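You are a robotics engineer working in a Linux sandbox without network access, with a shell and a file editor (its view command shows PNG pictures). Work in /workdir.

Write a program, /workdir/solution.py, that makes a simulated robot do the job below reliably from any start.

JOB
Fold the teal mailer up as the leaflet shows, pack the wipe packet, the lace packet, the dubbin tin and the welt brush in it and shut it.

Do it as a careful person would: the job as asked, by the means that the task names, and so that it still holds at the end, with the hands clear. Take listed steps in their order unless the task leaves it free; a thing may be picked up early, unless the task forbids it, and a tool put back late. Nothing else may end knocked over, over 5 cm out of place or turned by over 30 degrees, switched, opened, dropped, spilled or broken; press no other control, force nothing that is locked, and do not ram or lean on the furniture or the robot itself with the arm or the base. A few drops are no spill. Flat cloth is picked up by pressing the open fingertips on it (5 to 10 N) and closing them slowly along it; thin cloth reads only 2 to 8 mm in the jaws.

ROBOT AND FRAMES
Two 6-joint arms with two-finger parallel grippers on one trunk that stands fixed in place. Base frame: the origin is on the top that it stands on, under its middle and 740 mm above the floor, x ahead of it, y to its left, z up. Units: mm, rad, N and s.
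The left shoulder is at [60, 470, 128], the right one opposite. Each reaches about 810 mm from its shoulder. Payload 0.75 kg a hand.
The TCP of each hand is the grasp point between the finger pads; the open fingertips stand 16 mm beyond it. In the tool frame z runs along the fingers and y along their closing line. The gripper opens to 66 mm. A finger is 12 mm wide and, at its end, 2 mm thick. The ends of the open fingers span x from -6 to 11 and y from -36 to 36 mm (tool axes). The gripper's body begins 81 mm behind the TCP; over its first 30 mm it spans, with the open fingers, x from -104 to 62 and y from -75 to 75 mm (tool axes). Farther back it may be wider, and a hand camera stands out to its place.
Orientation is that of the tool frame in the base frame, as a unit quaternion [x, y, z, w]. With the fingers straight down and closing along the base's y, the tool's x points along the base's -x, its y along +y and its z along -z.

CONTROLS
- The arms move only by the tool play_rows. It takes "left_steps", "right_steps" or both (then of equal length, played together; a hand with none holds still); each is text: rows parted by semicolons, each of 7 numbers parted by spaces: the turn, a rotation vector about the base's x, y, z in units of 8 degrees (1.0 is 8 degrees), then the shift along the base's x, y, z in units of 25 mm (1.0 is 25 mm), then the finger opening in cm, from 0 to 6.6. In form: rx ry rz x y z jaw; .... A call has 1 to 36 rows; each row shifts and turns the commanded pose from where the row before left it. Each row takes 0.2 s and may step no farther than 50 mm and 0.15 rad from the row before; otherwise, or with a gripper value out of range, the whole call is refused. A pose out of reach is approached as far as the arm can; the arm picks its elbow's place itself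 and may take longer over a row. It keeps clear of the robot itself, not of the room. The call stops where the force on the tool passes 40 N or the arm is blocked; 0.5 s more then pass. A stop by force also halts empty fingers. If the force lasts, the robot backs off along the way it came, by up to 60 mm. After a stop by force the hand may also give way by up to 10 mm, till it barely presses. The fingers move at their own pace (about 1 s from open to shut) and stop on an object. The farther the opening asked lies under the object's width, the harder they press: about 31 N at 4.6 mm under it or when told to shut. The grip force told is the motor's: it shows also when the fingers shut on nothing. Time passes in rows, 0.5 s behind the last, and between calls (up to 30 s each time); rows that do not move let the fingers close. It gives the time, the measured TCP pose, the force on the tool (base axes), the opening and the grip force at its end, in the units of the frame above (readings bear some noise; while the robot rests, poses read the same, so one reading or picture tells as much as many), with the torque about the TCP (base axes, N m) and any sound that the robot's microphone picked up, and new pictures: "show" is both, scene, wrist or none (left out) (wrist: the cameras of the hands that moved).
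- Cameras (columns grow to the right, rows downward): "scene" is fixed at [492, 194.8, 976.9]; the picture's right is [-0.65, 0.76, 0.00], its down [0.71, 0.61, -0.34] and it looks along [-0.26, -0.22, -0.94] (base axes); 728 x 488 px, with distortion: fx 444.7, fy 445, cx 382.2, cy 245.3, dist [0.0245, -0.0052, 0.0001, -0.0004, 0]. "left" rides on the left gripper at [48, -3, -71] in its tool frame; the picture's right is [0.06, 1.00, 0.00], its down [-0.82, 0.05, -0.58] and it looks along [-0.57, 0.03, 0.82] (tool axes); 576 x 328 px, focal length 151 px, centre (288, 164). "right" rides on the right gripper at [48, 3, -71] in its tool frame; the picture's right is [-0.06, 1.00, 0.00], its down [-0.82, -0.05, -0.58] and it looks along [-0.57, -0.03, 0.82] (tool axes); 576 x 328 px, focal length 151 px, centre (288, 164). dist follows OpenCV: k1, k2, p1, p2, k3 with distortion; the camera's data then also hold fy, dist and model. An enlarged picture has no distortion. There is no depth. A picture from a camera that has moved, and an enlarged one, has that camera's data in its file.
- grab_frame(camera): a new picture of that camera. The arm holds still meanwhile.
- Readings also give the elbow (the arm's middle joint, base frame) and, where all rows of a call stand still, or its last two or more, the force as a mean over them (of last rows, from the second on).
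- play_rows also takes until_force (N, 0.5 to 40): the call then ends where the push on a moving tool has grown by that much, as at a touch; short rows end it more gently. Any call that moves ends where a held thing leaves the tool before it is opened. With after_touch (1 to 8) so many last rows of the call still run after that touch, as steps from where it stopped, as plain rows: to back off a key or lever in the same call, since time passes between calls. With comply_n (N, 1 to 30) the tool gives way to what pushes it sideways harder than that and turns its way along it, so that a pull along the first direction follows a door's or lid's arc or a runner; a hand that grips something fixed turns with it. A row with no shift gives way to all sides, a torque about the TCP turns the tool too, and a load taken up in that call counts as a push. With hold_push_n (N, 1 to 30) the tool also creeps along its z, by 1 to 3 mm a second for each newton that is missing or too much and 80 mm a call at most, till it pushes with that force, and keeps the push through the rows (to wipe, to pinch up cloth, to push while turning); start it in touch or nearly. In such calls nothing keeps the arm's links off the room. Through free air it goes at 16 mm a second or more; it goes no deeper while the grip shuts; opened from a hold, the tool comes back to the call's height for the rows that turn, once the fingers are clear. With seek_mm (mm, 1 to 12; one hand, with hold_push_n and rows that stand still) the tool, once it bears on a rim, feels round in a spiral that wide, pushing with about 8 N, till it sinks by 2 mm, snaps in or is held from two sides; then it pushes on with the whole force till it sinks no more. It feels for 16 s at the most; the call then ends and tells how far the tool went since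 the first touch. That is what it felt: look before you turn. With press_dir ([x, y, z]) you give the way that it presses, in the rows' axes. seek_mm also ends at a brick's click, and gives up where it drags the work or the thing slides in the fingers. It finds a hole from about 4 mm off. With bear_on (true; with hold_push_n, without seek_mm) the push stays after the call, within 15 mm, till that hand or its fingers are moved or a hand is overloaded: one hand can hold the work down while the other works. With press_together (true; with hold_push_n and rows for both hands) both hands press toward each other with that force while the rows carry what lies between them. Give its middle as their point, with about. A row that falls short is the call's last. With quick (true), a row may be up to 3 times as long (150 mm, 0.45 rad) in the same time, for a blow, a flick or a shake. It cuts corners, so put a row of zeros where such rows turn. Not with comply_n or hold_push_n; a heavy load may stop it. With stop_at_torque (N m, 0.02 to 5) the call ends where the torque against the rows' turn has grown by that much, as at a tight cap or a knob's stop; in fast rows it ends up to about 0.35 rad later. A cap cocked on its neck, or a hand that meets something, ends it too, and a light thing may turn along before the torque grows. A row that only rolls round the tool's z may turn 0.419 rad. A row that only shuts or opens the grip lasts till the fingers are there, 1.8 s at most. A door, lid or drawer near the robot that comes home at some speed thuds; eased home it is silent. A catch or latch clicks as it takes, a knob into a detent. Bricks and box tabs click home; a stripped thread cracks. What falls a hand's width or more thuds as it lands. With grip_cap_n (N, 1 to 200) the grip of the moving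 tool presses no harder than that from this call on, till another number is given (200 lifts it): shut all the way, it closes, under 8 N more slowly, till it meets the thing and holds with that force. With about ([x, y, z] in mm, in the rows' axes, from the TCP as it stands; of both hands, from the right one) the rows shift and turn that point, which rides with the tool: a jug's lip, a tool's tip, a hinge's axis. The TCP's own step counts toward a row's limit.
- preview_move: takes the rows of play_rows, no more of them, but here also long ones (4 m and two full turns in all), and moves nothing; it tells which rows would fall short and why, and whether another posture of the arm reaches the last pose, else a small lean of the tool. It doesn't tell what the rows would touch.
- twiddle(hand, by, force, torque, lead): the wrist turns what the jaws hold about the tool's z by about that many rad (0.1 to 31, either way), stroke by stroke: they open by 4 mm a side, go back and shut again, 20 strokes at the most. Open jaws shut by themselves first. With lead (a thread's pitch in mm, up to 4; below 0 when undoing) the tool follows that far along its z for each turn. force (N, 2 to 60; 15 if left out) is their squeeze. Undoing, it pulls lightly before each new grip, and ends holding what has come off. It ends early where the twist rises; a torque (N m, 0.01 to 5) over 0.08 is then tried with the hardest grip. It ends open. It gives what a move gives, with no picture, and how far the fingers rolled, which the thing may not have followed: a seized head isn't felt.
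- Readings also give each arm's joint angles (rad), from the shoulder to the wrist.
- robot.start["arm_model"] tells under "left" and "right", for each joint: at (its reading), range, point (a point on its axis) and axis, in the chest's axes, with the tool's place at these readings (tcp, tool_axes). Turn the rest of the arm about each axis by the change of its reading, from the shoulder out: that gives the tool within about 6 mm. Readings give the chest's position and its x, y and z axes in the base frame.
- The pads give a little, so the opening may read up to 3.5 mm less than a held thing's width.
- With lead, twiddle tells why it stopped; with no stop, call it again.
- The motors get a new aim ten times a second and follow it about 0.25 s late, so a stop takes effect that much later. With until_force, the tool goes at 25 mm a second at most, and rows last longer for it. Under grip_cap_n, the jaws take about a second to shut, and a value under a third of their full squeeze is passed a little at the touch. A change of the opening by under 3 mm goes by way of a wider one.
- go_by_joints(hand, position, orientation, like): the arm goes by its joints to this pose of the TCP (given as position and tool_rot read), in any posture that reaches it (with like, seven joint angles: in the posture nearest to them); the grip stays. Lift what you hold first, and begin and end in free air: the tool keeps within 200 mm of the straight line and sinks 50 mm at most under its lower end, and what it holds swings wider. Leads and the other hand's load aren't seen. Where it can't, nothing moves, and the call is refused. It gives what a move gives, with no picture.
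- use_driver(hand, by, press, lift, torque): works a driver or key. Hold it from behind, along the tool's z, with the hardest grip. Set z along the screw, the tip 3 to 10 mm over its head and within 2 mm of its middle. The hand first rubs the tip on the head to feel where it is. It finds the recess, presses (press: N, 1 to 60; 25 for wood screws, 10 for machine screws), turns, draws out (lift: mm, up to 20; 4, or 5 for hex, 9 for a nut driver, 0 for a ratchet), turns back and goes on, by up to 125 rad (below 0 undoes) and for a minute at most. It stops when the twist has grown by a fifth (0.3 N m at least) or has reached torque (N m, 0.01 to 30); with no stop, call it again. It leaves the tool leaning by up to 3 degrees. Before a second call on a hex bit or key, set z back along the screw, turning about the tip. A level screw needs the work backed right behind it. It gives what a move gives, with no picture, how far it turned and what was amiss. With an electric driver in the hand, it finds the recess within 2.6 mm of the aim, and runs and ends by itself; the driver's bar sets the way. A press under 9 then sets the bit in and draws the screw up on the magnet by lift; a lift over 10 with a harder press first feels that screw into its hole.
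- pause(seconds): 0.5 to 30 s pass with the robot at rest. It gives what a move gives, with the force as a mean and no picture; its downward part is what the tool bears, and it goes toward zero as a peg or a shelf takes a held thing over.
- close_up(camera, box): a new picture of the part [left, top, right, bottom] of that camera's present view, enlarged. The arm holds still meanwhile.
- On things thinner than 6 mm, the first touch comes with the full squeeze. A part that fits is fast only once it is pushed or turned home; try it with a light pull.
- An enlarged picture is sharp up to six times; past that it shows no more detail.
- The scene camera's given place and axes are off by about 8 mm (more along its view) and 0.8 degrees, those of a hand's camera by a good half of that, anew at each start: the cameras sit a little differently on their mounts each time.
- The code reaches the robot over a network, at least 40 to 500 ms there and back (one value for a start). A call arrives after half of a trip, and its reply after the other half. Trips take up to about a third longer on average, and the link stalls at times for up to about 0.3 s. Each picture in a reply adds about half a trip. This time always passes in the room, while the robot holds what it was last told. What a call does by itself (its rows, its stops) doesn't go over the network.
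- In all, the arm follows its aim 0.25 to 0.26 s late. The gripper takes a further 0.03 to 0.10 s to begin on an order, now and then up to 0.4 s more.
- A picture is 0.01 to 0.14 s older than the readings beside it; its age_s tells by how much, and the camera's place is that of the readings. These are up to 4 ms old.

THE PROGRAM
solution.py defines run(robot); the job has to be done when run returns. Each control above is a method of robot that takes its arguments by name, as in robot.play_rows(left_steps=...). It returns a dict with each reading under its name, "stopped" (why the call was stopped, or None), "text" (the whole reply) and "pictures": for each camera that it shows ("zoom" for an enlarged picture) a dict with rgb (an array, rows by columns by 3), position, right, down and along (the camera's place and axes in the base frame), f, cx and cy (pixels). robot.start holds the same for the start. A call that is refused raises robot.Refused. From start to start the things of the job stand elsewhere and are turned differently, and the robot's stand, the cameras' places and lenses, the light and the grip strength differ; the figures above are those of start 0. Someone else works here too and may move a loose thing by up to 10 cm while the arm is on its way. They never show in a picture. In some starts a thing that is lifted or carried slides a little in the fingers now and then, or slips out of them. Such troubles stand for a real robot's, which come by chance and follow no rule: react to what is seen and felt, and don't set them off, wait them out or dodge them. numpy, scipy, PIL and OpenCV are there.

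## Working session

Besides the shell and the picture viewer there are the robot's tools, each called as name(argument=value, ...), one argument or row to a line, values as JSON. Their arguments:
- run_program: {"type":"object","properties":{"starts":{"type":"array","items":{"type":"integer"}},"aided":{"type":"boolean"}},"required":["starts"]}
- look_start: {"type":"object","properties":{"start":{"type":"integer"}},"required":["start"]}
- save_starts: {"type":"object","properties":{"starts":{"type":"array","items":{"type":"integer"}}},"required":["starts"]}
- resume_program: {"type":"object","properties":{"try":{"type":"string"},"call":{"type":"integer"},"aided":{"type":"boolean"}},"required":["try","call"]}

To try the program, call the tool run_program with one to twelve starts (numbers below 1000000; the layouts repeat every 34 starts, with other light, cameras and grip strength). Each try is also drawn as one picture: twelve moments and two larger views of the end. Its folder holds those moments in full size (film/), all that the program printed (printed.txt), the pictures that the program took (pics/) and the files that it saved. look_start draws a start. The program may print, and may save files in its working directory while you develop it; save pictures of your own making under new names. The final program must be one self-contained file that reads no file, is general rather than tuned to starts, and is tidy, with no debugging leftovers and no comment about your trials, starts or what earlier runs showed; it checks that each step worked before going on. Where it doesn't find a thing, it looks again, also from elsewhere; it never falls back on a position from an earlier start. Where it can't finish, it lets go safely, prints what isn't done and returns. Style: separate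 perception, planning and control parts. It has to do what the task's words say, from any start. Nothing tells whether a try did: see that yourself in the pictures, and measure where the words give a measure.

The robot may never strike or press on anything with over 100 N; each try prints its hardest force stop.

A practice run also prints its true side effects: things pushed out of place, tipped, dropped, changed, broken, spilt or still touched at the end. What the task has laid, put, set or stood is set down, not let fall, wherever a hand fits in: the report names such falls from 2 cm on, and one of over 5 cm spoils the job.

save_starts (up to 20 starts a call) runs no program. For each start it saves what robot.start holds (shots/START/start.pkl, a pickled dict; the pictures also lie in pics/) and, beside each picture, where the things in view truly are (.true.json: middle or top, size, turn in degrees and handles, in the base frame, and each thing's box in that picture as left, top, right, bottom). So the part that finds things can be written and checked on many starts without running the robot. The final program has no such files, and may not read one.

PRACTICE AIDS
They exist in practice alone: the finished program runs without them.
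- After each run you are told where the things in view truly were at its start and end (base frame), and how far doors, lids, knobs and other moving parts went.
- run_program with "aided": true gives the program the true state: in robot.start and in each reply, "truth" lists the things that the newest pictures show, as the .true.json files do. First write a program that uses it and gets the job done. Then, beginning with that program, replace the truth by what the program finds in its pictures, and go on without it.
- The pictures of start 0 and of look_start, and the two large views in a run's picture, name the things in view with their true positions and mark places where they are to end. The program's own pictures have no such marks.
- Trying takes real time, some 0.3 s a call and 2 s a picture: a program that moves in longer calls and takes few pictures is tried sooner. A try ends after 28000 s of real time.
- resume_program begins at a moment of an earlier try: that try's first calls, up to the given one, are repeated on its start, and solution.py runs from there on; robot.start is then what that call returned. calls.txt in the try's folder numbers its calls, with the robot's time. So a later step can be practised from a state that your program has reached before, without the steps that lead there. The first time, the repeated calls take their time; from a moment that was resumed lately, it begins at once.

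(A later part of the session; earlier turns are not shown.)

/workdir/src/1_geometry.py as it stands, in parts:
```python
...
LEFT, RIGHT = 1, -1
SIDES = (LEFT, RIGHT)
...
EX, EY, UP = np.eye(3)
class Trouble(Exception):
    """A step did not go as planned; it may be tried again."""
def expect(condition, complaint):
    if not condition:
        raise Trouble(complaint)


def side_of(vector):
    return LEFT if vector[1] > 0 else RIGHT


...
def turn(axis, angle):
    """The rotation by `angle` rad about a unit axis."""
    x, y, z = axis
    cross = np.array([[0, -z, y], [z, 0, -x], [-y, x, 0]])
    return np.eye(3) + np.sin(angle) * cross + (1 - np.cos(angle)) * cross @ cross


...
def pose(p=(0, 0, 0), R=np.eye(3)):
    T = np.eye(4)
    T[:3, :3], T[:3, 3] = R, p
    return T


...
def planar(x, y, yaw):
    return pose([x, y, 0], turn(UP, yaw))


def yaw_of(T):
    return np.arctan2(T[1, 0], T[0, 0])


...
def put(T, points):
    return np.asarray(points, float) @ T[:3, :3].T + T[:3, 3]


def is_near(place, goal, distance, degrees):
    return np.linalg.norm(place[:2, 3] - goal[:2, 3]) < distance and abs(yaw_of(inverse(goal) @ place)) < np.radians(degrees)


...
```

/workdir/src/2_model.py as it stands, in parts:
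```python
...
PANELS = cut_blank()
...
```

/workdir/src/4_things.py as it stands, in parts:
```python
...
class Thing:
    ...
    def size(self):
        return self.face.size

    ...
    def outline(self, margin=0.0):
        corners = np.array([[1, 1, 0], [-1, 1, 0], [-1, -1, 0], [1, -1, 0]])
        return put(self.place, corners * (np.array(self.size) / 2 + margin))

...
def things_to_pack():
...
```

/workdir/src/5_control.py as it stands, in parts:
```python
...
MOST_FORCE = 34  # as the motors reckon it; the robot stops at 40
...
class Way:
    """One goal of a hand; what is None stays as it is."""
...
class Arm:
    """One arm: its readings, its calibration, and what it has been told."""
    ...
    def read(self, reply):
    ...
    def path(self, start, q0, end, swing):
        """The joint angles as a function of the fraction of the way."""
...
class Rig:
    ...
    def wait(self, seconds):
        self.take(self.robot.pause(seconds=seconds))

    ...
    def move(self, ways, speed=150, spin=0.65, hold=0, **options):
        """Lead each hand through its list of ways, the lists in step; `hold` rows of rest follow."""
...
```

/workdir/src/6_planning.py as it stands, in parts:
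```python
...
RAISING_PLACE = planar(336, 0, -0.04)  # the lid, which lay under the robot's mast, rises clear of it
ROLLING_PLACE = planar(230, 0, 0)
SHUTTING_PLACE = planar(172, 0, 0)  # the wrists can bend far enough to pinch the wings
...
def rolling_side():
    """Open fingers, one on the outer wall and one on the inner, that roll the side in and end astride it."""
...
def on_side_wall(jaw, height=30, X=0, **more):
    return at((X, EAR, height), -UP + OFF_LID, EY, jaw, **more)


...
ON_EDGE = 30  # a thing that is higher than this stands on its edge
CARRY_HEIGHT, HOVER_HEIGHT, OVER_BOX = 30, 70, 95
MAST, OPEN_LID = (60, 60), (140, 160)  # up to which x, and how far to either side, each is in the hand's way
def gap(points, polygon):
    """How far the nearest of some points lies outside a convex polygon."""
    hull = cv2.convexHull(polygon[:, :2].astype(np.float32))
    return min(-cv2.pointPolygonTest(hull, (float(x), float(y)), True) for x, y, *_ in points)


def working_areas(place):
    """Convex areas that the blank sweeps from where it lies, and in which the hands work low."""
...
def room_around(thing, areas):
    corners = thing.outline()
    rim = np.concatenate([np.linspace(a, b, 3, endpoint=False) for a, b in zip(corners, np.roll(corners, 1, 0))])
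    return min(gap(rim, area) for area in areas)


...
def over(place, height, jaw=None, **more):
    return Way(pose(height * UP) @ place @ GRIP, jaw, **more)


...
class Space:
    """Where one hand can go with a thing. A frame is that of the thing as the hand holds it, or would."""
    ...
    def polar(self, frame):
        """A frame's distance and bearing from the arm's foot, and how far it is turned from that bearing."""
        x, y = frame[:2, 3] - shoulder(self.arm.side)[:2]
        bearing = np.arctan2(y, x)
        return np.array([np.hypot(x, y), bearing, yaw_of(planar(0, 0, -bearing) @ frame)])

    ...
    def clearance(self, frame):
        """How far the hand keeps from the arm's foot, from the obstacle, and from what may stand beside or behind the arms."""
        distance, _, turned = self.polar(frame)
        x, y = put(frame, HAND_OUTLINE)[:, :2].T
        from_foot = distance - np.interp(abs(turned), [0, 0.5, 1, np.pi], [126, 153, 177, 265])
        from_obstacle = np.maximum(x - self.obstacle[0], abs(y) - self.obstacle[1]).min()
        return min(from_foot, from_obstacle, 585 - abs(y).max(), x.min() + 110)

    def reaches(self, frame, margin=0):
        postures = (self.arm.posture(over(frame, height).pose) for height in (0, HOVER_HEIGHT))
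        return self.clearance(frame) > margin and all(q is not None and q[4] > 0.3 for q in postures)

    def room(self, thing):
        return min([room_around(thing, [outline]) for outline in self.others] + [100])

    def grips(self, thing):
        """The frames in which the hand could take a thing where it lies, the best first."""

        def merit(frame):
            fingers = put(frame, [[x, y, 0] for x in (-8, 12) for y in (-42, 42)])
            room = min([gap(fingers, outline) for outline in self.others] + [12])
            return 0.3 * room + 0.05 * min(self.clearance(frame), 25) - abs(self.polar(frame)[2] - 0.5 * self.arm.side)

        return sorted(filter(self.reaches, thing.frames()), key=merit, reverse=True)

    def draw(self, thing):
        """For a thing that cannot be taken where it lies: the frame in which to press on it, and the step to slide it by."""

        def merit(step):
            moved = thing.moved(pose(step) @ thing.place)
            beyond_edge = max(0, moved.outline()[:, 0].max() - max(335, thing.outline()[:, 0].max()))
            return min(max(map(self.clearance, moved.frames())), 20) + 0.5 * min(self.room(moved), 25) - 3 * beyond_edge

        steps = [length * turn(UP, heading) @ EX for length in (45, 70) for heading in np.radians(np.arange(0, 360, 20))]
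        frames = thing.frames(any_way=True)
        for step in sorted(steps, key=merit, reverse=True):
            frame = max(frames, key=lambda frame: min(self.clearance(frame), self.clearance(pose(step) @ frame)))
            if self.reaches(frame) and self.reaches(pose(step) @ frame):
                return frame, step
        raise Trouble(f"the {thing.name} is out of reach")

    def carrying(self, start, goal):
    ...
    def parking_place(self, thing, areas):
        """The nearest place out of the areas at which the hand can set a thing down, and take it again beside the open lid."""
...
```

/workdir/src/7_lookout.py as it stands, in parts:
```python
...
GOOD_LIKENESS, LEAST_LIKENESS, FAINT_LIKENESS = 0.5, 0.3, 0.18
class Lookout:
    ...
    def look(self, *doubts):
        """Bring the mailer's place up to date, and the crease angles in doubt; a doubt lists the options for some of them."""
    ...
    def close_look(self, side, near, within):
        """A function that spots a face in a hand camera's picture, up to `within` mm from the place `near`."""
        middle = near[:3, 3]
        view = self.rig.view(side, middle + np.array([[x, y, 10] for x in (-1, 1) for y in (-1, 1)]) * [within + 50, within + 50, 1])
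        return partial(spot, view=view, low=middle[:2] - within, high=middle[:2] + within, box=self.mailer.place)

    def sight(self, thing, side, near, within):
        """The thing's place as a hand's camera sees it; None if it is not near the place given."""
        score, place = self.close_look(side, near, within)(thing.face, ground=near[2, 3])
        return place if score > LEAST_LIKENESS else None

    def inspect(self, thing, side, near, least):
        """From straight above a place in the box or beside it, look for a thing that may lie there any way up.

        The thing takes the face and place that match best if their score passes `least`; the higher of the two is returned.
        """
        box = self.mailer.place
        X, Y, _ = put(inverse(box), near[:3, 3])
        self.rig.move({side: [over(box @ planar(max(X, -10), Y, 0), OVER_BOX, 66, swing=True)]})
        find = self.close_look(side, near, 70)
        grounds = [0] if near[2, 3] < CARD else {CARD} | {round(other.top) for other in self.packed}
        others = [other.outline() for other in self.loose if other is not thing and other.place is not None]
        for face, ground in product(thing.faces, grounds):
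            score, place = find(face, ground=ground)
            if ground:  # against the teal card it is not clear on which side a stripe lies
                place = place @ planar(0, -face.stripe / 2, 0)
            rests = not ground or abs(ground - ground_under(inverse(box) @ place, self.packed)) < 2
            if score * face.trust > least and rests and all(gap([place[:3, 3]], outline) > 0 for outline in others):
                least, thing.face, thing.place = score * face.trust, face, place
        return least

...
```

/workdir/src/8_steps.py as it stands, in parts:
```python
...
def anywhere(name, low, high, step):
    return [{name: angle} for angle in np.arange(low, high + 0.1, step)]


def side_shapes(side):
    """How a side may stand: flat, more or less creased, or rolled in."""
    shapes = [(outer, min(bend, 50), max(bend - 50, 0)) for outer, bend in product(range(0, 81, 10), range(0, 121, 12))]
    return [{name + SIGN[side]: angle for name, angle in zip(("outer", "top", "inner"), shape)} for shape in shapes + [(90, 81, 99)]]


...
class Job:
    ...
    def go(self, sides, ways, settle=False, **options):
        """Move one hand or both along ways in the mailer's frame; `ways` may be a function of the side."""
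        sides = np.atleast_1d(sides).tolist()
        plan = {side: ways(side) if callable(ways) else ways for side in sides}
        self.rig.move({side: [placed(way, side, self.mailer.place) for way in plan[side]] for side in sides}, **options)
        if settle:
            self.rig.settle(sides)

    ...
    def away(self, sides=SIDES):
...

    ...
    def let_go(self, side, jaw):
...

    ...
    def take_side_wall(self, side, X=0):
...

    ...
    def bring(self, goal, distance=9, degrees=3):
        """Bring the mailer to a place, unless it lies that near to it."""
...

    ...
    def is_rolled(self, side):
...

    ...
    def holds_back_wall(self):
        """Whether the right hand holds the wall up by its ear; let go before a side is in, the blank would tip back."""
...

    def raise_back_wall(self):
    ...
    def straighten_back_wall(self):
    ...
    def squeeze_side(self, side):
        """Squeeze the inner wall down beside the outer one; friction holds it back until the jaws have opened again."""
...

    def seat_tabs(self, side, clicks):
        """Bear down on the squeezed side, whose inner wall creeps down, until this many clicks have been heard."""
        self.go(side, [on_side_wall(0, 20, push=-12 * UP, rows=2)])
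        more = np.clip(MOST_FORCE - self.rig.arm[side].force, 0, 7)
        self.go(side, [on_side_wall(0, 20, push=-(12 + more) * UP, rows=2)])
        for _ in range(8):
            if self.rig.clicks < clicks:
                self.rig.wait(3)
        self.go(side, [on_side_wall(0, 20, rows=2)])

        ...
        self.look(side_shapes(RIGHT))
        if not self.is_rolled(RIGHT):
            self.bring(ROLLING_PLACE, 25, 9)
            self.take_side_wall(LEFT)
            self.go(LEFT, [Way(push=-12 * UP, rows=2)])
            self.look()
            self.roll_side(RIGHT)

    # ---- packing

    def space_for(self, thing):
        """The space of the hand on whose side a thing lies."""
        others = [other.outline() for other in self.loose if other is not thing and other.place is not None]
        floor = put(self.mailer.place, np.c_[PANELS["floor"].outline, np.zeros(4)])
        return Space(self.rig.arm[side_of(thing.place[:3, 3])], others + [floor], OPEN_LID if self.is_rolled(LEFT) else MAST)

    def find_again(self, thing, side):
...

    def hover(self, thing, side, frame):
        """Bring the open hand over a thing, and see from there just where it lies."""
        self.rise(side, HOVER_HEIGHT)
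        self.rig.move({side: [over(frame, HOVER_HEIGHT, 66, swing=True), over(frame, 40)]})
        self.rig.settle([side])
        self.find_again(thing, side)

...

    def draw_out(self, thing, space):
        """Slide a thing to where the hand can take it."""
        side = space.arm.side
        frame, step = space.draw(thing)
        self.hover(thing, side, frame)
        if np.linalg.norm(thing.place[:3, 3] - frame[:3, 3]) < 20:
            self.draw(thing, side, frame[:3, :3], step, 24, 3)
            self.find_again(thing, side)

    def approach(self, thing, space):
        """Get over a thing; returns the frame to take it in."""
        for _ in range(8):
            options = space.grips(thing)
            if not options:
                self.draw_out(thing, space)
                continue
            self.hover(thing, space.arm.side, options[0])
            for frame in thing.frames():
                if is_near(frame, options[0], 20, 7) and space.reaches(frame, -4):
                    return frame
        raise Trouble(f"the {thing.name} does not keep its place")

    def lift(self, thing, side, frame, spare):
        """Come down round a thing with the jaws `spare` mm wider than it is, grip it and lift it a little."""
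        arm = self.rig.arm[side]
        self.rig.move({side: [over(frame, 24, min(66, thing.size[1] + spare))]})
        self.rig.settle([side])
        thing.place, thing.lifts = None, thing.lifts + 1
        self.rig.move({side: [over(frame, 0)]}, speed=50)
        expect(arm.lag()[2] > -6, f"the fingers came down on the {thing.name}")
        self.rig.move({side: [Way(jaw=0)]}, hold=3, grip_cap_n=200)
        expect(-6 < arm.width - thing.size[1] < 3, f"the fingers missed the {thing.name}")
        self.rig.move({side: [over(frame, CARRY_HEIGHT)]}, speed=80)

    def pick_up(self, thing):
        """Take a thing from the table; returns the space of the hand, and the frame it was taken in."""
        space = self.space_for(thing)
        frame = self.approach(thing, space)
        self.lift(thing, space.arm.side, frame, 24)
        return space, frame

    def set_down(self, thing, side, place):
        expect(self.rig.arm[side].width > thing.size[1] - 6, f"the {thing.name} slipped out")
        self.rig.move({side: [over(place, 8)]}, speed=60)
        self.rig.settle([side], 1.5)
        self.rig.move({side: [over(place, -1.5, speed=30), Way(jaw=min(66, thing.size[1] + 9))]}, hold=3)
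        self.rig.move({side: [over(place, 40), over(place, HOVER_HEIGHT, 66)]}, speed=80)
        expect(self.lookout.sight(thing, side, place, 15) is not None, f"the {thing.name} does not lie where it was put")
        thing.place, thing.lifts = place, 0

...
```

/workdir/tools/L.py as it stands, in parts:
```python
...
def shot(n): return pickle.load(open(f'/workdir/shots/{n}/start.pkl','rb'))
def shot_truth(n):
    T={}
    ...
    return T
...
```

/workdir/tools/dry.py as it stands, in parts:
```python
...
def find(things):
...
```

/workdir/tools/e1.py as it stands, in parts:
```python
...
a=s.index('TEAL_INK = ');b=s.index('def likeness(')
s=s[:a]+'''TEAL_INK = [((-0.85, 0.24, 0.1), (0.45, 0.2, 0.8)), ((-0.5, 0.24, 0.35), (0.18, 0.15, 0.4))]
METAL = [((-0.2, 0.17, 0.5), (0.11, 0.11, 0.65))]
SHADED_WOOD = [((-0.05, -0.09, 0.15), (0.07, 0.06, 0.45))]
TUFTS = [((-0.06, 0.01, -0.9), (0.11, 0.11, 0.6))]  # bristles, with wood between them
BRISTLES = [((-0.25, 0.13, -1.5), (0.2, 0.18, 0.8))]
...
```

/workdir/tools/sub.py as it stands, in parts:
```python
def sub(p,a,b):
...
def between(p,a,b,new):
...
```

```bash
cd /workdir && cat src/4_things.py && cat tools/L.py && cat dev/hooks.py && cat tools/sub.py
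```

```text
# ======================================================================================
# Perception: the things to be packed
# ======================================================================================

# Colours as log(red / green), log(blue / green) and log(green), each less the table's: [(mean, tolerance), ...].
TABLE = [((0, 0, -0.1), (0.1, 0.1, 0.5))]
WHITE = [((-0.245, 0.205, 0.68), (0.11, 0.11, 0.42))]
CREAM = [((-0.22, 0.16, 0.68), (0.11, 0.11, 0.42))]
YELLOW = [((-0.07, -0.72, 0.46), (0.13, 0.42, 0.38)), ((-0.2, -0.3, 0.48), (0.13, 0.3, 0.36))]  # plain, and in a lamp's glare
RED = [((0.8, 0.08, -0.8), (0.55, 0.25, 0.8))]
LIGHT_WOOD = [((-0.04, -0.07, 0.4), (0.08, 0.08, 0.24))]
TEAL_INK = [((-0.85, 0.24, 0.1), (0.45, 0.2, 0.8)), ((-0.5, 0.24, 0.35), (0.18, 0.15, 0.4))]
METAL = [((-0.2, 0.17, 0.5), (0.11, 0.11, 0.65))]
SHADED_WOOD = [((-0.05, -0.09, 0.15), (0.07, 0.06, 0.45))]
RIM_WOOD = [((-0.02, -0.085, 0.1), (0.09, 0.06, 0.55))]
TUFTS = [((-0.04, -0.03, -1.0), (0.14, 0.14, 0.62))]  # bristles, with wood between them
BRISTLES = [((-0.25, 0.13, -1.5), (0.2, 0.18, 0.8))]


@dataclass(eq=False)
class Face:
    """How a thing looks from above with one of its faces up, and its length, width and height as it so lies."""

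    size: tuple
    colour: list
    trim: list = None  # the colour of its rim, or of a stripe along a long side
    rim: float = 0
    stripe: float = 0
    round: bool = False
    trust: float = 1.0  # less for a face that another thing's is easily taken for

    def zones(self, yaw, step):
        """Its plain part, its trim and the ring around it, as masks of `step` mm a cell."""
        half = np.array(self.size[:2]) / 2
        cells = np.arange(-(np.hypot(*half) // step) - 4, np.hypot(*half) // step + 4.5) * step
        uv = np.stack(np.meshgrid(cells, cells), -1) @ turn(UP, yaw)[:2, :2]
        out = np.linalg.norm(uv, axis=-1) - half[0] if self.round else (np.abs(uv) - half).max(-1)
        top = np.clip(0.5 - out / step, 0, 1)
        into_trim = out + self.rim if self.rim else uv[..., 1] - half[1] + self.stripe
        trim = top * np.clip(0.5 + into_trim / step, 0, 1) * bool(self.trim)
        return top - trim, trim, np.clip(0.5 - (out - 3 * step - 2) / step, 0, 1) - top


class Thing:
    """A thing to be packed; its place is the frame under its middle, with X along its length.

    The first of its faces is its top; the others show when it has fallen.
    """

    def __init__(self, name, *faces):
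        self.name, self.faces = name, faces
        self.face, self.place = faces[0], None
        self.lifts = 0  # how often the fingers have gone for it since it was last set down

    @property
    def size(self):
        return self.face.size

    @property
    def inside(self):
        """Whether it lies in the box rather than on the table."""
        return self.place[2, 3] >= CARD

    @property
    def top(self):
        return self.place[2, 3] + self.size[2]

    def moved(self, place):
        twin = copy(self)
        twin.place = place
        return twin

    def outline(self, margin=0.0):
        corners = np.array([[1, 1, 0], [-1, 1, 0], [-1, -1, 0], [1, -1, 0]])
        return put(self.place, corners * (np.array(self.size) / 2 + margin))

    def frames(self, any_way=False):
        """The frames in which it looks the same as in its own, or those turned any way."""
        return [self.place @ planar(0, 0, yaw) for yaw in np.radians(np.arange(0, 360, 15 if any_way or self.face.round else 180))]


def things_to_pack():
    return [
        Thing("wipe packet", Face((70, 48, 17), WHITE, TEAL_INK, stripe=9.6), Face((70, 48, 17), WHITE), Face((70, 17, 48), WHITE)),
        Thing("lace packet", Face((75, 40, 17), YELLOW, TEAL_INK, stripe=8), Face((75, 40, 17), YELLOW), Face((75, 17, 40), YELLOW)),
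        Thing("dubbin tin", Face((55, 55, 18), CREAM, RED, rim=5, round=True), Face((55, 55, 18), METAL, round=True, trust=0.6),
              Face((46, 9, 50), RED, trust=0.85)),
        Thing("welt brush", Face((80, 26, 20), LIGHT_WOOD), Face((80, 26, 20), SHADED_WOOD),
              Face((80, 26, 17), TUFTS, RIM_WOOD, rim=4.5), Face((80, 20, 26), SHADED_WOOD, BRISTLES, stripe=8)),
    ]


def likeness(colours, colour, shaded=False):
    gaps = np.array([(colours - mean) / tolerance for mean, tolerance in colour]) / [1, 1, 4 if shaded else 1]
    return np.exp(-((gaps**2).sum(-1).min(0) ** 2) / 2).astype(np.float32)


def from_above(view, low, high, height, step):
    """The level plane at a height as the view shows it, in colours less the table's; also the cells' places."""
    cells = np.stack(np.meshgrid(*(np.arange(a, b, step) for a, b in zip(low, high)), [height]), -1)[:, :, 0]
    pixels, depths = view.project(cells)
    blur = max(0.3 * step * view.f / max(np.median(depths), 100), 0.3)
    colours = log_colours(look_up(cv2.GaussianBlur(view.image, (0, 0), blur), pixels)) - view.table
    colours[~view.shows(pixels, depths)] = 9
    table = likeness(colours, TABLE)
    window = (int(130 / step),) * 2
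    colours[..., 2] -= cv2.blur(table * colours[..., 2], window) / (cv2.blur(table, window) + 0.02)
    return colours, cells


def spot(face, view, low, high, box, ground=0.0):
    """Where between the corners low and high a view shows a thing's face: how well it does, and the place.

    It is sought on the table around the mailer's floor at `box`, or inside if the height of its ground is given.
    """
    yaws = np.arange(0, 1 if face.round else 360 if face.stripe else 180, 12.0)
    for step, yaw_step in ((3.0, 3), (1.5, 1), (0.75, 0)):
        colours, cells = from_above(view, np.subtract(low, 70), np.add(high, 70), ground + face.size[2], step)
        plain, trimmed = (likeness(colours, colour, ground > 0) for colour in (face.colour, face.trim or face.colour))
        beyond = (np.abs(put(inverse(box), cells)[..., :2]) - [FRONT, OUTER]).max(-1)
        least_bare = np.where(cells[..., 0] < -40, 0.65, 0.2)  # the leaflet, with its white and teal, stands behind the mast
        on_table = (cv2.blur(likeness(colours, TABLE), (int(120 / step),) * 2) > least_bare) & (beyond > face.size[1] / 2 - 4)
        allowed = (beyond < -10 if ground else on_table) & (cells[..., :2] >= low).all(-1) & (cells[..., :2] <= high).all(-1)
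        options = []
        for yaw in yaws:
            body, trim, ring = (zone / max(zone.sum(), 1) for zone in face.zones(np.radians(yaw), step))
            score = cv2.filter2D(plain, -1, body - ring)
            if face.trim:
                score *= np.sqrt(np.abs(cv2.filter2D(trimmed, -1, trim)))
            best = np.unravel_index(np.where(allowed, score, -1).argmax(), score.shape)
            options.append((score[best] * allowed[best], *cells[best][:2], yaw))
        score, x, y, yaw = max(options)
        low, high = np.array([x, y]) - 2 * step, np.array([x, y]) + 2 * step
        yaws = [0] if face.round else yaw + yaw_step * np.arange(-3, 4)
    return score, pose([0, 0, ground]) @ planar(x, y, np.radians(yaw))
"""from L import * : the program's parts + helpers for offline tests"""
import sys,json,pickle,glob,time,os
sys.path[:0]=['/workdir','/workdir/tools']
for _f in sorted(glob.glob('/workdir/src/*.py')): exec(compile(open(_f).read(),_f,'exec'))
from mont import mont
np.set_printoptions(precision=1,suppress=True,linewidth=200)
def shot(n): return pickle.load(open(f'/workdir/shots/{n}/start.pkl','rb'))
def shot_truth(n):
    T={}
    for f in glob.glob(f'/workdir/shots/{n}/pics/*.true.json'): T.update({t['name']:t for t in json.load(open(f))['things']})
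    return T
def load_pic(png):
    d=json.load(open(png[:-4]+'.json'));d['rgb']=cv2.imread(png)[...,::-1].copy();return d
def run_views(d):
    """views of a dev run, with their recorded poses"""
    D=pickle.load(open(d+'/views.pkl','rb'));files=[f for f in sorted(glob.glob(d+'/pics/*.png'),key=lambda f:int(os.path.basename(f).split('_')[0])) if '/000_' not in f]
    files=files[len(files)-len(D['views']):]
    for r,f in zip(D['views'],files): r['file']=f
    return D
def view_of(r):
    v=View(load_pic(r['file']));v.pose=r['pose'];return v
# ---- dev hooks (never in the final file)
import pickle,os,time,sys,builtins,traceback,json
np.set_printoptions(precision=1,suppress=True,linewidth=200)
DEV=dict(views=[],told={},truth={},log=None,last={})
def note(*a): builtins.print(*a,file=DEV['log'],flush=True)
def vs(v,d=0): return '('+' '.join('%.*f'%(d,x) for x in v)+')'
def short(n): return n.replace('front ','f').replace('back ','b')
def true_angles(things):
    A={}
    for t in things:
        if 'now' in t and t['name'].startswith('teal mailer '):
            n=t['name'][12:];sd='+' if 'right' in n else '-' if 'left' in n else ''
            n=n.replace('right ','').replace('left ','').replace(' wall','').replace('wall ','').replace('lid w','w').replace(' flap','')
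            A[n+sd]=t['now']
    return A
def true_place():
    m=DEV['truth'].get('teal mailer')
    return None if m is None else planar(*m['centre'][:2],np.radians((m['yaw']-90+90)%180-90))
def place_error(P):
    T=true_place()
    return '' if T is None else 'err'+vs([*(P[:2,3]-T[:2,3]),np.degrees(yaw_of(P)-yaw_of(T))],1)
class Spy:
    def __init__(s,robot): s._r=robot;s.start=robot.start;s.Refused=robot.Refused;s._took(robot.start)
    def _took(s,r):
        if 'time_s' in r: DEV['last']=r
        for t in r.get('truth',[]): DEV['truth'][t['name']]=t
        DEV['fresh']=r.get('truth',[])
        if r.get('stopped'): note('  STOP',r['stopped'][:70])
        if r.get('heard'): note('  HEARD',r['heard'])
        return r
    def __getattr__(s,n):
        f=getattr(s._r,n)
        return (lambda *a,**k:s._took(f(*a,**k))) if callable(f) else f
def calls(): return DEV['robot']._r._n-1+DEV.get('base',0)
def tell(rig,place,msg,sides=SIDES):
    r=DEV['last'];s=f"{msg} #{calls()} t{r['time_s']:.0f}";Mi=inverse(place)
    for k in sides:
        a=rig.arm[k];s+=f" {a.name[0]}{vs(put(Mi,a.tip()))} e{vs(Mi[:3,:3]@-a.lag())} F{vs(Mi[:3,:3]@r[a.name+'_ft_force'])} w{a.width:.0f}"
    m=DEV['truth'].get('teal mailer')
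    if m:
        key=(*m['centre'],m['yaw'],m['tilt'])
        if key!=DEV.get('mkey'): s+=f" | {vs(m['centre'])} {m['yaw']-90:.0f} {m['tilt'] or ''}"
        DEV['mkey']=key
    ch={n:v for n,v in true_angles(DEV['truth'].values()).items() if abs(v-DEV['told'].get(n,0))>1.5};DEV['told'].update(ch)
    note(s,*[f"{short(n)}={v:.0f}" for n,v in sorted(ch.items())])
_view=Rig.view
def _spied_view(self,side=None,points=None):
    v=_view(self,side,points);v.index=len(DEV['views'])
    DEV['views'].append(dict(side=side,pose=v.pose,call=calls(),by=sys._getframe(1).f_code.co_name,truth=dict(DEV['truth']),fresh=[t['name'] for t in DEV['fresh']],
        tool={k:(a.true(),a.width) for k,a in self.arm.items()}))
    return v
Rig.view=_spied_view
def dev(main):
    def run(robot):
        DEV['log']=open('log.txt','w');DEV['robot']=spy=Spy(robot);globals()['print']=note;t0=time.time()
        try: main(spy)
        except Exception: note("\n".join(l[:170] for l in traceback.format_exc().splitlines()[-9:] if "^^" not in l and "~~" not in l))
        note('END t=%.0f real=%.0f cpu=%.0f'%(DEV['last']['time_s'],time.time()-t0,time.process_time()))
        pickle.dump({k:DEV.get(k) for k in ('views','looks')},open('views.pkl','wb'));DEV['log'].close()
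    return run
def start_number(): return int(os.getcwd().split('start')[-1])
_go=Job.go
def _spied_go(self,sides,ways,**k):
    DEV['job']=self
    try: _go(self,sides,ways,**k)
    finally:
        f=sys._getframe(1)
        if f.f_code.co_name not in ('away','let_go'):
            tell(self.rig,self.mailer.place,f' {f.f_code.co_name[:12]}:{f.f_lineno}',np.atleast_1d(sides).tolist())
Job.go=_spied_go
_follow=Rig.follow
def _spied_follow(self,side,ways,**k):
    for w in ways: _follow(self,side,[w],**k);tell(self,DEV['job'].mailer.place,'  follow'+vs(self.arm[side].push[:3]),[side])
Rig.follow=_spied_follow
_look=Lookout.look
def _spied_look(self,*doubts):
    m=self.mailer;rec=dict(place=m.place,angles=dict(m.angles),doubts=doubts,first=len(DEV['views']));DEV.setdefault('looks',[]).append(rec);t0=time.process_time()
    try: _look(self,*doubts)
    finally:
        rec['last']=len(DEV['views']);T=true_angles(DEV['truth'].values());names=[n for d in doubts for n in d[0]]
        note(f" LOOK{len(DEV['looks'])-1} #{calls()}",vs([*m.place[:2,3],np.degrees(yaw_of(m.place))]),place_error(m.place),'agree %.2f'%DEV.get('agree',0),
             *[f"{short(n)}={m.angles[n]:.0f}/{T.get(n,-999):.0f}" for n in PANELS if n in names or abs(m.angles[n]-T.get(n,0))>5],'cpu%.0f'%(time.process_time()-t0))
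Lookout.look=_spied_look
_agree=Mailer.agreement
def _spied_agree(self,*a): DEV['agree']=_agree(self,*a);return DEV['agree']
Mailer.agreement=_spied_agree
_spot=spot
def spot(face,view,*a,**k):
    sc,P=_spot(face,view,*a,**k);job=DEV.get('job')
    for thing in job.loose if job else []:
        if face in thing.faces and sc>(0.25 if k and len(a)==0 and sys._getframe(1).f_code.co_name=='inspect' else 0):
            t=DEV['truth'].get(thing.name)
            note(f' SPOT v{view.index}',thing.name,'f%d'%thing.faces.index(face),'%.2f'%sc,vs(P[:3,3]),'true '+vs(t['centre'])+f" dyaw {(np.degrees(yaw_of(P))-t['yaw']+90)%180-90:.0f} tilt {t['tilt']}" if t else '')
    return sc,P
def save_state(job,i):
    lens={n:{k:v for k,v in vars(l).items() if k not in ('image','teal')} for n,l in job.rig.lens.items()}
    pickle.dump(dict(step=i,call=calls(),arms={k:vars(a) for k,a in job.rig.arm.items()},lens=lens,corr=job.rig.scene_correction,mailer=vars(job.mailer),
        loose={t.name:t.place for t in job.loose},packed={t.name:t.place for t in job.packed},truth=DEV['truth']),open(f'state{i}.pkl','wb'))
def load_state(path,robot):
    S=pickle.load(open(path,'rb'));job=Job.__new__(Job);rig=job.rig=Rig.__new__(Rig);rig.robot=robot;rig.clicks=0;rig.scene_correction=S['corr'];rig.arm={};rig.lens={}
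    for k,d in S['arms'].items(): rig.arm[k]=Arm.__new__(Arm);vars(rig.arm[k]).update(d)
    for k,d in S['lens'].items(): rig.lens[k]=View.__new__(View);vars(rig.lens[k]).update(d)
    job.lookout=Lookout(rig);job.mailer,job.look=job.lookout.mailer,job.lookout.look;vars(job.mailer).update(S['mailer'])
    if 'things' in S: S['packed']={n:inverse(job.mailer.place)@p for n,p in S['things'].items() if n not in S['loose']};S['loose']={n:S['things'][n] for n in S['loose']}
    job.loose,job.packed=([t.moved(S[k][t.name]) for t in things_to_pack() if t.name in S[k]] for k in ('loose','packed'));job.lookout.loose,job.lookout.packed=job.loose,job.packed
    for n,l in rig.lens.items():
        if not hasattr(l,'table'): l.table=np.array([0.26,-0.25,4.8])
    DEV['base']=S['call'];DEV['truth']={**S['truth'],**DEV['truth']}
    return job,S['step']
def whole(robot,state=None,until=99,tries=None):
    job,first=load_state(state,robot) if state else (Job(robot),0);DEV['job']=job
    if tries: globals()['TRIES']=tries
    steps=list(job.steps());steps[12:12]=[('',None)]*len(job.packed)
    for i,(title,step) in enumerate(steps):
        if first<=i<until:
            save_state(job,i);note(f"STEP {i} {title} #{calls()} t{DEV['last']['time_s']:.0f}")
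            if not attempt(job,title,step): note('GAVE UP at',i,title);return job
    save_state(job,min(until,i+1));note('DONE #%d'%calls(),*[f"{short(n)}={v:.0f}" for n,v in sorted(true_angles(DEV['truth'].values()).items())]);return job
def fine(job,msg,side):
    A=true_angles(DEV['truth'].values());a=job.rig.arm[side];r=DEV['last'];g=SIGN[side]
    note(msg,'t%.0f'%r['time_s'],vs([A[n+g] for n in ('outer','top','inner')],1),'w%.1f g%.0f'%(a.width,r[a.name+'_grasp_force']),'z%.1f'%a.tip()[2],'F'+vs(r[a.name+'_ft_force']))
def sub(p,a,b):
    s=open(p).read();assert s.count(a)==1,(a,s.count(a));open(p,'w').write(s.replace(a,b))
def between(p,a,b,new):
    s=open(p).read();assert s.count(a)==1,(a,s.count(a));i=s.index(a);j=s.index(b,i);open(p,'w').write(s[:i]+new+s[j:])
G,M,V,T,C,P,K,S=['/workdir/src/'+n+'.py' for n in '1_geometry 2_model 3_perception 4_things 5_control 6_planning 7_lookout 8_steps'.split()]
H='/workdir/dev/hooks.py'
```

```bash
cd /workdir && cp -r src old/src_083 && cat > tools/ed1.py <<'EOF'
from sub import *
between(S,'    def seat_tabs(self, side, clicks):','    # ---- packing','''    def seat_tabs(self, side):
        """Bear down on the squeezed side, whose inner wall creeps down, until both its tabs have clicked."""
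        self.go(side, [on_side_wall(0, 20, push=-12 * UP, rows=2)])
        more = np.clip(MOST_FORCE - self.rig.arm[side].force, 0, 7)
        self.go(side, [on_side_wall(0, 20, push=-(12 + more) * UP, rows=2)])
        for _ in range(8):
            if self.rig.clicks < 2:
                self.rig.wait(3)
        self.go(side, [on_side_wall(0, 20, rows=2)])

    def roll_side(self, side):
        """Roll a creased side over the ears until both its tabs take; the other hand holds the box."""
        if self.is_rolled(side):  # friction alone can hold it so for a while
            self.go(side, [on_side_wall(36, 105, swing=True), on_side_wall(36, 20)], settle=True)
        else:
            self.rig.clicks = 0
            ready, roll = rolling_side()
            self.go(side, ready, settle=True)
            self.go(side, roll, speed=50, grip_cap_n=200)
        for _ in range(4):
            if self.rig.clicks < 2:
                self.squeeze_side(side)
                self.seat_tabs(side)
        self.go(side, [on_side_wall(26, 20)], hold=2)
        self.go(side, [on_side_wall(26, 90)])
        if self.rig.clicks < 2:
            self.away(side)
            self.look(side_shapes(side))
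            expect(self.is_rolled(side), "the tabs did not take")
        self.let_go(-side, 26)
        self.away()
        self.look(side_shapes(side), anywhere("back", 40, 94, 3))
        expect(self.is_rolled(side), "the side sprang open")

    def roll_first_side(self):
        self.look(side_shapes(LEFT), anywhere("back", 0, 90, 3))
        if not self.is_rolled(LEFT):
            if not self.holds_back_wall():
                self.bring(RAISING_PLACE, 6)
                self.raise_back_wall()
            self.straighten_back_wall()
        self.roll_side(LEFT)

    def roll_second_side(self):
        self.look(side_shapes(RIGHT))
        self.bring(ROLLING_PLACE, 25, 9)
        self.take_side_wall(LEFT)
        self.go(LEFT, [Way(push=-12 * UP, rows=2)])
        self.look()
        self.roll_side(RIGHT)

''')
between(S,'    def space_for(self, thing):','    def hover(self','''    def space_for(self, thing, side):
        others = [other.outline() for other in self.loose if other is not thing and other.place is not None]
        floor = put(self.mailer.place, np.c_[PANELS["floor"].outline, np.zeros(4)])
        return Space(self.rig.arm[side], others + [floor], OPEN_LID if self.is_rolled(LEFT) else MAST)

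''')
s=open(S).read().replace('self.find_again(','self.lookout.find_again(');open(S,'w').write(s)
between(S,'    def approach(self, thing, space):','    def lift(self','''    def approach(self, thing, side):
        """Get over a thing; returns the frame to take it in."""
        for _ in range(8):
            options = self.space_for(thing, side).grips(thing)
            if not options:
                self.draw_out(thing, side)
                continue
            self.hover(thing, side, options[0])
            for frame in self.space_for(thing, side).grips(thing, -4):
                if is_near(frame, options[0], 20, 7):
                    return frame
        raise Trouble(f"the {thing.name} does not keep its place")

''')
sub(S,'''    def draw_out(self, thing, space):
        """Slide a thing to where the hand can take it."""
        side = space.arm.side
        frame, step = space.draw(thing)
''','''    def draw_out(self, thing, side):
        """Slide a thing to where the hand can take it."""
        frame, step = self.space_for(thing, side).draw(thing)
''')
between(S,'    def pick_up(self, thing):','    def set_down(self','''    def pick_up(self, thing):
        """Take a thing from the table with the hand on its side; returns that hand's space, and the frame it was taken in."""
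        side = side_of(thing.place[:3, 3])
        frame = self.approach(thing, side)
        self.lift(thing, side, frame, JAW_SPARE)
        return self.space_for(thing, side), frame

''')
sub(S,'self.rig.move({side: [over(frame, 0)]}, speed=50)','self.rig.move({side: [over(frame, 0)]}, speed=25)')
sub(S,'''        expect(self.lookout.sight(thing, side, place, 15) is not None, f"the {thing.name} does not lie where it was put")''','''        expect(self.lookout.sees(thing, side, place), f"the {thing.name} does not lie where it was put")''')
between(K,'    def sight(self, thing, side, near, within):','    def inspect(self','''    def sees(self, thing, side, place):
        """Whether a hand's camera sees the thing at that place."""
        return self.close_look(side, place, 15)(thing.face, ground=place[2, 3])[0] > LEAST_LIKENESS

    def find_again(self, thing, side):
        """With a hand's camera, see where on the table a thing now lies, and the others around it."""
        find, thing.place = self.close_look(side, thing.place, 110), None
        for each in self.loose:
            score, place = find(each.face)
            if score > (LEAST_LIKENESS if each is thing else GOOD_LIKENESS):
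                each.place = place
        expect(thing.place is not None, f"the {thing.name} is not where it was")

''')
sub(P,'''CARRY_HEIGHT, HOVER_HEIGHT''','''JAW_SPARE = 24  # how much wider than a thing on the table the jaws come down
CARRY_HEIGHT, HOVER_HEIGHT''')
between(P,'    def grips(self, thing):','        steps = [length','''    def finger_room(self, thing, frame):
        """How far the fingers, open round a thing, keep from what else lies on the table."""
        half = min(66, thing.size[1] + JAW_SPARE) / 2
        fingers = put(frame, [[x, side * y, 0] for x in (-8, 12) for y in (half, half + 8) for side in SIDES])
        return min([gap(fingers, outline) for outline in self.others] + [12])

    def grips(self, thing, margin=0):
        """The frames in which the hand could take a thing where it lies, the best first."""

        def merit(frame):
            awkward = abs(self.polar(frame)[2] - 0.5 * self.arm.side)
            return 0.3 * self.finger_room(thing, frame) + 0.05 * min(self.clearance(frame), 25) - awkward

        frames = [frame for frame in thing.frames() if self.finger_room(thing, frame) > margin and self.reaches(frame, margin)]
        return sorted(frames, key=merit, reverse=True)

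    def draw(self, thing):
        """For a thing that cannot be taken where it lies: the frame in which to press on it, and the step to slide it by."""

        def merit(step):
            midway, moved = (thing.moved(pose(part * step) @ thing.place) for part in (0.5, 1))
            ease = max(min(self.clearance(frame), 2 * self.finger_room(thing, frame), 20) for frame in moved.frames())
            pushing = max(0, -self.room(midway), -self.room(moved))
            beyond_edge = max(0, moved.outline()[:, 0].max() - max(335, thing.outline()[:, 0].max()))
            return ease + 0.2 * min(self.room(moved), 25) - 2 * pushing - 3 * beyond_edge

''')
EOF
cd tools && python3 ed1.py && cd .. && grep -n "sight(" src/* dev/* ; python3 - <<'EOF'
import sys;sys.path.insert(0,'/workdir/tools')
from L import *
T=shot_truth(14)
for k,v in T.items():
    if 'centre' in v and not k.startswith('teal mailer '): print(k,v['centre'],v.get('size'),v.get('yaw'))
EOF
grep -n "STEP 1 " -A14 runs/083_*3074/log.txt | cut -c1-150; grep -h "SPOT" runs/083_*/log.txt | head -5
```

```text
teal mailer [167.0, -25.0, 2.0] [196.0, 118.0, 3.0] 100.0
wipe packet [68.0, 279.0, 9.0] [70.0, 48.0, 17.0] -85.0
lace packet [161.0, 282.0, 9.0] [75.0, 40.0, 17.0] -25.0
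dubbin tin [303.0, -335.0, 9.0] [55.0, 55.0, 18.0] -136.0
welt brush [51.0, -294.0, 10.0] [80.0, 26.0, 20.0] -40.0
2:STEP 1 make room #29 t36
3- SPOT v18 wipe packet f0 0.83 (64 278 0) true (68 279 9) dyaw 0 tilt 0
4- SPOT v18 lace packet f0 0.67 (157 282 0) true (161 282 9) dyaw 0 tilt 0
5- SPOT v18 dubbin tin f0 0.58 (295 -330 0) true (303 -335 9) dyaw -44 tilt 0
6- SPOT v18 welt brush f0 0.90 (45 -292 0) true (51 -294 10) dyaw 0 tilt 0
7- SPOT v19 wipe packet f0 0.11 (244 618 0) true (68 279 9) dyaw -17 tilt 0
8- SPOT v19 lace packet f0 0.69 (156 282 0) true (161 282 9) dyaw 0 tilt 0
9- SPOT v19 dubbin tin f0 0.02 (247 600 0) true (303 -335 9) dyaw -44 tilt 0
10- SPOT v19 welt brush f0 0.00 (142 228 0) true (51 -294 10) dyaw -47 tilt 0
11- SPOT v20 wipe packet f0 0.12 (364 49 0) true (68 279 9) dyaw -16 tilt 0
12- SPOT v20 lace packet f0 0.00 (361 -328 0) true (161 282 9) dyaw -64 tilt 0
13- SPOT v20 dubbin tin f0 0.44 (294 -332 0) true (303 -335 9) dyaw -44 tilt 0
14- SPOT v20 welt brush f0 0.01 (218 -594 0) true (51 -294 10) dyaw -55 tilt 0
15- SPOT v21 lace packet f0 0.75 (156 282 0) true (161 282 9) dyaw 0 tilt 0
16- SPOT v22 lace packet f0 0.72 (183 320 0) true (189 319 9) dyaw 0 tilt 0
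 SPOT v18 wipe packet f0 0.08 (439 329 0) true (199 360 9) dyaw 72 tilt 0
 SPOT v18 lace packet f0 0.72 (78 281 0) true (78 279 9) dyaw 1 tilt 0
 SPOT v18 dubbin tin f0 0.53 (360 -276 0) true (356 -284 9) dyaw 79 tilt 0
 SPOT v18 welt brush f0 0.91 (222 -346 0) true (214 -352 10) dyaw 0 tilt 0
 SPOT v19 wipe packet f0 0.90 (199 363 0) true (199 360 9) dyaw 1 tilt 0
```

```bash
cd /workdir && cat > tools/t_plan.py <<'EOF'
from L import *
import collections
rng=np.random.default_rng(int(sys.argv[1]));N=int(sys.argv[2]);stat=collections.Counter()
def dist(a,b): return min(room_around(a,[b.outline()]),room_around(b,[a.outline()]))
for n in range(34):
  st=shot(n);T=shot_truth(n);arms={s:Arm(s,st) for s in SIDES}
  for rep in range(N):
    things=things_to_pack()
    for t in things: t.place=planar(*T[t.name]['centre'][:2],np.radians(T[t.name]['yaw']))
    m=T['teal mailer'];place=planar(*m['centre'][:2],np.radians((m['yaw']-90+90)%180-90));obstacle=MAST;log=[]
    def floor(): return put(place,np.c_[PANELS['floor'].outline,np.zeros(4)])
    def space(t,s): return Space(arms[s],[o.outline() for o in things if o is not t]+[floor()],obstacle)
    def shove(t):
        for _ in range(50):
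            P=pose(rng.uniform(40,100)*turn(UP,rng.uniform(0,6.3))@EX)@t.place@planar(0,0,rng.uniform(-.4,.4));mv=t.moved(P)
            blank=[put(place,np.c_[p.outline,np.zeros(len(p.outline))]) for k,p in PANELS.items()] if obstacle==MAST else [floor()]
            x,y=P[:2,3]
            if all(dist(mv,o)>8 for o in things if o is not t) and room_around(mv,blank)>10 and mv.outline()[:,0].max()<400 and x>-30 and np.hypot(x-60,abs(y)-470)>135 and abs(y)<520:
                t.place=P;log.append(f'shove {t.name[:4]} {P[:2,3]} {np.degrees(yaw_of(P)):.0f}');return
    def approach(t,bump):
        s=side_of(t.place[:3,3])
        if bump: shove(t)
        for i in range(8):
            sp=space(t,s);o=sp.grips(t)
            if o: stat['draws%d'%i]+=1;return sp,o[0]
            f,step=sp.draw(t);t.place=pose(step*rng.uniform(.8,1.0)+rng.normal(0,2,3)*[1,1,0])@t.place@planar(0,0,rng.normal(0,.06))
            log.append(f'draw {t.name[:4]} {step[:2]} -> {t.place[:2,3]} {np.degrees(yaw_of(t.place)):.0f} room {sp.room(t):.0f}')
            if sp.room(t)<-3: stat['pushed']+=1
        raise Trouble('loop '+t.name)
    when=rng.integers(0,8) if rep else -1
    try:
        areas=working_areas(place)
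        if 0<=when<4: shove(things[when])
        for t in things:
            if room_around(t,areas)<10:
                sp,f=approach(t,False);t.place=sp.parking_place(t.moved(f),areas)@planar(*rng.normal(0,2,2),0);log.append(f'park {t.name[:4]} {t.place[:2,3]} {np.degrees(yaw_of(t.place)):.0f}')
        place,obstacle=SHUTTING_PLACE,OPEN_LID
        for i,t in enumerate(list(things)):
            approach(t,when==4+i);things.remove(t)
        stat['ok']+=1
        if rep==0 and any(l.startswith('draw') for l in log): print(n,log)
    except Trouble as e:
        stat['fail']+=1;print('FAIL',n,e,log,[(t.name[:4],*np.round(t.place[:2,3]).tolist(),round(np.degrees(yaw_of(t.place)))) for t in things])
print(stat)
EOF
cd tools && time python3 t_plan.py 0 12
```

```text
0 ['park lace [280.3 319.7] 0', 'draw wipe [65.8 23.9] -> [225.4 389.3] -136 room 26', 'draw wipe [34.5 28.9] -> [256.6 414.1] -135 room 33', 'draw welt [65.8 23.9] -> [ 200.5 -277.2] -68 room 100']
1 ['park lace [299.1 316.1] 0', 'draw welt [ 65.8 -23.9] -> [  93.7 -307. ] 69 room 100']
2 ['park dubb [ 298.9 -342.2] 0', 'park welt [  80.6 -258.1] 0', 'draw wipe [ 42.3 -15.4] -> [ 44.  288.4] -148 room 100', 'draw lace [45.  0.] -> [268.  489.3] 104 room 100']
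4 ['park wipe [121.3 297.2] -45', 'park lace [278.9 322.7] 0', 'draw welt [45.  0.] -> [ 133.1 -290.7] -167 room 100']
5 ['park dubb [ 219.8 -340. ] 0', 'park welt [  78.6 -259.1] 0', 'draw wipe [ 35.  -60.6] -> [118.1 262. ] 180 room 100']
6 ['park dubb [  79.4 -281.3] 45', 'draw wipe [65.8 23.9] -> [163.3 315.6] -110 room 4']
7 ['park wipe [160.2 337.9] -45', 'park dubb [ 142.  -300.2] 45', 'park welt [ 300.3 -320.6] 0', 'draw lace [ 22.5 -39. ] -> [  9.2 320.3] -178 room 100', 'draw lace [ 22.5 -39. ] -> [ 30.6 278.8] -175 room 100', 'draw lace [ 65.8 -23.9] -> [ 94.8 257. ] -177 room 100']
8 ['park lace [199. 324.] 0', 'park welt [ 239.5 -321.3] 0', 'draw wipe [-42.3 -15.4] -> [ 22.2 310.1] 24 room 97', 'draw wipe [ 22.5 -39. ] -> [ 39.5 280. ] 25 room 86']
9 ['park lace [301.7 319.6] 0', 'draw welt [42.3 15.4] -> [ 181.5 -257.5] -57 room 100']
10 ['draw welt [45.  0.] -> [ 210.  -340.5] -179 room 100']
11 ['park wipe [178.9 321. ] 0', 'park dubb [ 259.7 -339.5] 0', 'draw welt [65.8 23.9] -> [ 116.4 -294.8] 14 room 100']
12 ['draw wipe [45.  0.] -> [243.8 361.2] -99 room 100', 'draw lace [ 42.3 -15.4] -> [113.1 265.5] 1 room 100']
14 ['park lace [179.  320.3] 0', 'draw wipe [34.5 28.9] -> [ 98.5 307.7] -90 room 19']
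15 ['draw welt [ 42.3 -15.4] -> [  59.5 -279.7] -38 room 100']
16 ['park dubb [ 278.2 -339.4] 0', 'park welt [ 100.4 -259.8] 0', 'draw wipe [ 42.3 -15.4] -> [191.2 329.4] -101 room 88', 'draw lace [70.  0.] -> [272.7 487.4] -102 room 100']
17 ['park dubb [ 178.8 -338.8] 45', 'draw wipe [70.  0.] -> [112.  272.1] 129 room 100']
18 ['park wipe [279.4 317.5] 0', 'park dubb [  78.8 -281.1] 45', 'draw lace [ 22.5 -39. ] -> [151.3 284.4] -164 room 100']
FAIL 18 the dubbin tin is out of reach ['park wipe [283.  316.6] 0', 'park dubb [  78.7 -276.9] 45', 'draw lace [ 22.5 -39. ] -> [150.3 284.6] -167 room 100', 'shove dubb [  80.8 -179. ] 31'] [('dubb', 81.0, -179.0, 31), ('welt', 228.0, -330.0, -113)]
19 ['park lace [122.  300.5] -45', 'draw welt [35.  60.6] -> [ 137.4 -257.5] -41 room 100']
22 ['park lace [ 99.7 301.1] -45', 'park dubb [ 200.  -340.4] 0', 'park welt [ 102.3 -260.7] 0', 'draw wipe [45.  0.] -> [212.9 365.5] -5 room 65']
23 ['park lace [216.2 422.1] 0', 'park welt [ 282.1 -324.1] 0', 'draw wipe [45.  0.] -> [216.8 327. ] 31 room 36']
24 ['park lace [ 98.4 298. ] -45', 'park dubb [  78.3 -280.3] 45', 'draw welt [45.  0.] -> [ 250.6 -412.2] 85 room 100']
26 ['park wipe [199.4 322.2] 0', 'park lace [219.8 417.3] 0', 'draw welt [34.5 28.9] -> [  17.2 -294.6] 145 room 100', 'draw welt [65.8 23.9] -> [  79.8 -271.2] 145 room 100']
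28 ['park dubb [ 122.8 -275.3] 45', 'park welt [ 302.6 -320.1] 0', 'draw wipe [ 22.5 -39. ] -> [ 94.1 287.8] 141 room 58']
31 ['park dubb [ 234.5 -342.2] 0', 'draw wipe [ 35.  -60.6] -> [226.6 337.9] -130 room 8', 'draw welt [12.2 68.9] -> [ 133.7 -284.3] 149 room 100']
32 ['park wipe [101.1 302.6] -45', 'park lace [256.7 322.5] 0', 'draw welt [65.8 23.9] -> [ 142.5 -250. ] -54 room 100']
Counter({'draws0': 1931, 'ok': 407, 'draws1': 307, 'draws2': 28, 'draws3': 15, 'draws4': 1, 'fail': 1})
real	0m40.254s
user	0m40.085s
sys	0m0.052s
```

```bash
cd /workdir && cat > tools/ed1.py <<'EOF'
from sub import *
sub(P,'return ease + 0.2 * min(self.room(moved), 25)','return ease + 0.5 * min(self.room(moved), 25)')
between(P,'        frames = thing.frames(any_way=True)','        raise Trouble(f"the {thing.name} is out of reach")','''        for step in sorted(steps, key=merit, reverse=True):
            strokes = [(frame, pose(step) @ frame) for frame in thing.frames(any_way=True)]
            for stroke in sorted(strokes, key=lambda stroke: min(map(self.clearance, stroke)), reverse=True):
                if all(map(self.reaches, stroke)):
                    return stroke[0], step
''')
EOF
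cd tools && python3 ed1.py && (python3 t_plan.py 1 40 > /tmp/p1.txt & python3 t_plan.py 2 40 > /tmp/p2.txt; wait); grep -E "^(6|31|14|0) " /tmp/p1.txt; grep -hE "FAIL|Counter" /tmp/p1.txt /tmp/p2.txt | cut -c1-900
```

```text
0 ['park lace [280.7 321.6] 0', 'draw wipe [65.8 23.9] -> [223.9 392.7] -142 room 28', 'draw wipe [42.3 15.4] -> [261.9 406.8] -140 room 24', 'draw welt [65.8 23.9] -> [ 193.6 -278.2] -66 room 100']
6 ['park dubb [  76.8 -279.3] 45', 'draw wipe [-42.3  15.4] -> [ 62.  302.5] -106 room 93', 'draw wipe [-65.8  23.9] -> [ -5.7 322.1] -104 room 100']
14 ['park lace [176.8 318.3] 0', 'draw wipe [-42.3  15.4] -> [ 25.8 294.5] -86 room 90', 'draw wipe [65.8 23.9] -> [ 77.3 315. ] -85 room 37']
31 ['park dubb [ 243.8 -338.3] 0', 'draw wipe [ 12.2 -68.9] -> [206.1 329.4] -127 room 27', 'draw welt [12.2 68.9] -> [ 132.6 -272.2] 153 room 100']
FAIL 2 the wipe packet is out of reach ['park dubb [ 300.8 -337.5] 0', 'park welt [  84.3 -254.3] 0', 'shove wipe [-28.1 350.7] -139'] [('wipe', -28.0, 351.0, -139), ('lace', 230.0, 488.0, 103), ('dubb', 301.0, -337.0, 0), ('welt', 84.0, -254.0, 0)]
FAIL 8 the wipe packet is out of reach ['shove wipe [-22.4 351.5] 1', 'park lace [195.8 321.2] 0', 'park welt [ 241.4 -319.2] 0'] [('wipe', -22.0, 352.0, 1), ('lace', 196.0, 321.0, 0), ('dubb', 236.0, -498.0, -13), ('welt', 241.0, -319.0, 0)]
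FAIL 32 the welt brush is out of reach ['park wipe [103.8 298. ] -45', 'park lace [259.5 323.6] 0', 'shove welt [  79.7 -183.2] -55'] [('welt', 80.0, -183.0, -55)]
Counter({'draws0': 6384, 'ok': 1357, 'draws1': 1035, 'draws2': 90, 'draws3': 61, 'fail': 3, 'draws4': 1})
FAIL 2 the welt brush is out of reach ['park dubb [ 304.3 -339. ] 0', 'park welt [  80.5 -258.2] 0', 'draw wipe [ 42.3 -15.4] -> [ 44.6 287.9] -149 room 100', 'draw lace [45.  0.] -> [269.9 486.1] 104 room 100', 'shove welt [  88.4 -172.8] -10'] [('welt', 88.0, -173.0, -10)]
FAIL 2 the welt brush is out of reach ['shove welt [ 31.6 -60.4] -153', 'park dubb [ 302.3 -343. ] 0'] [('wipe', 5.0, 303.0, -147), ('lace', 230.0, 488.0, 103), ('dubb', 302.0, -343.0, 0), ('welt', 32.0, -60.0, -153)]
FAIL 15 the dubbin tin is out of reach ['shove dubb [ 218.5 -514.2] -31'] [('dubb', 218.0, -514.0, -31), ('welt', 21.0, -265.0, -33)]
FAIL 33 the welt brush is out of reach ['shove welt [ -24.9 -361.9] 134', 'park dubb [ 237.6 -339.1] 0'] [('welt', -25.0, -362.0, 134)]
Counter({'draws0': 6428, 'ok': 1356, 'draws1': 1024, 'draws2': 75, 'draws3': 57, 'fail': 4})
```

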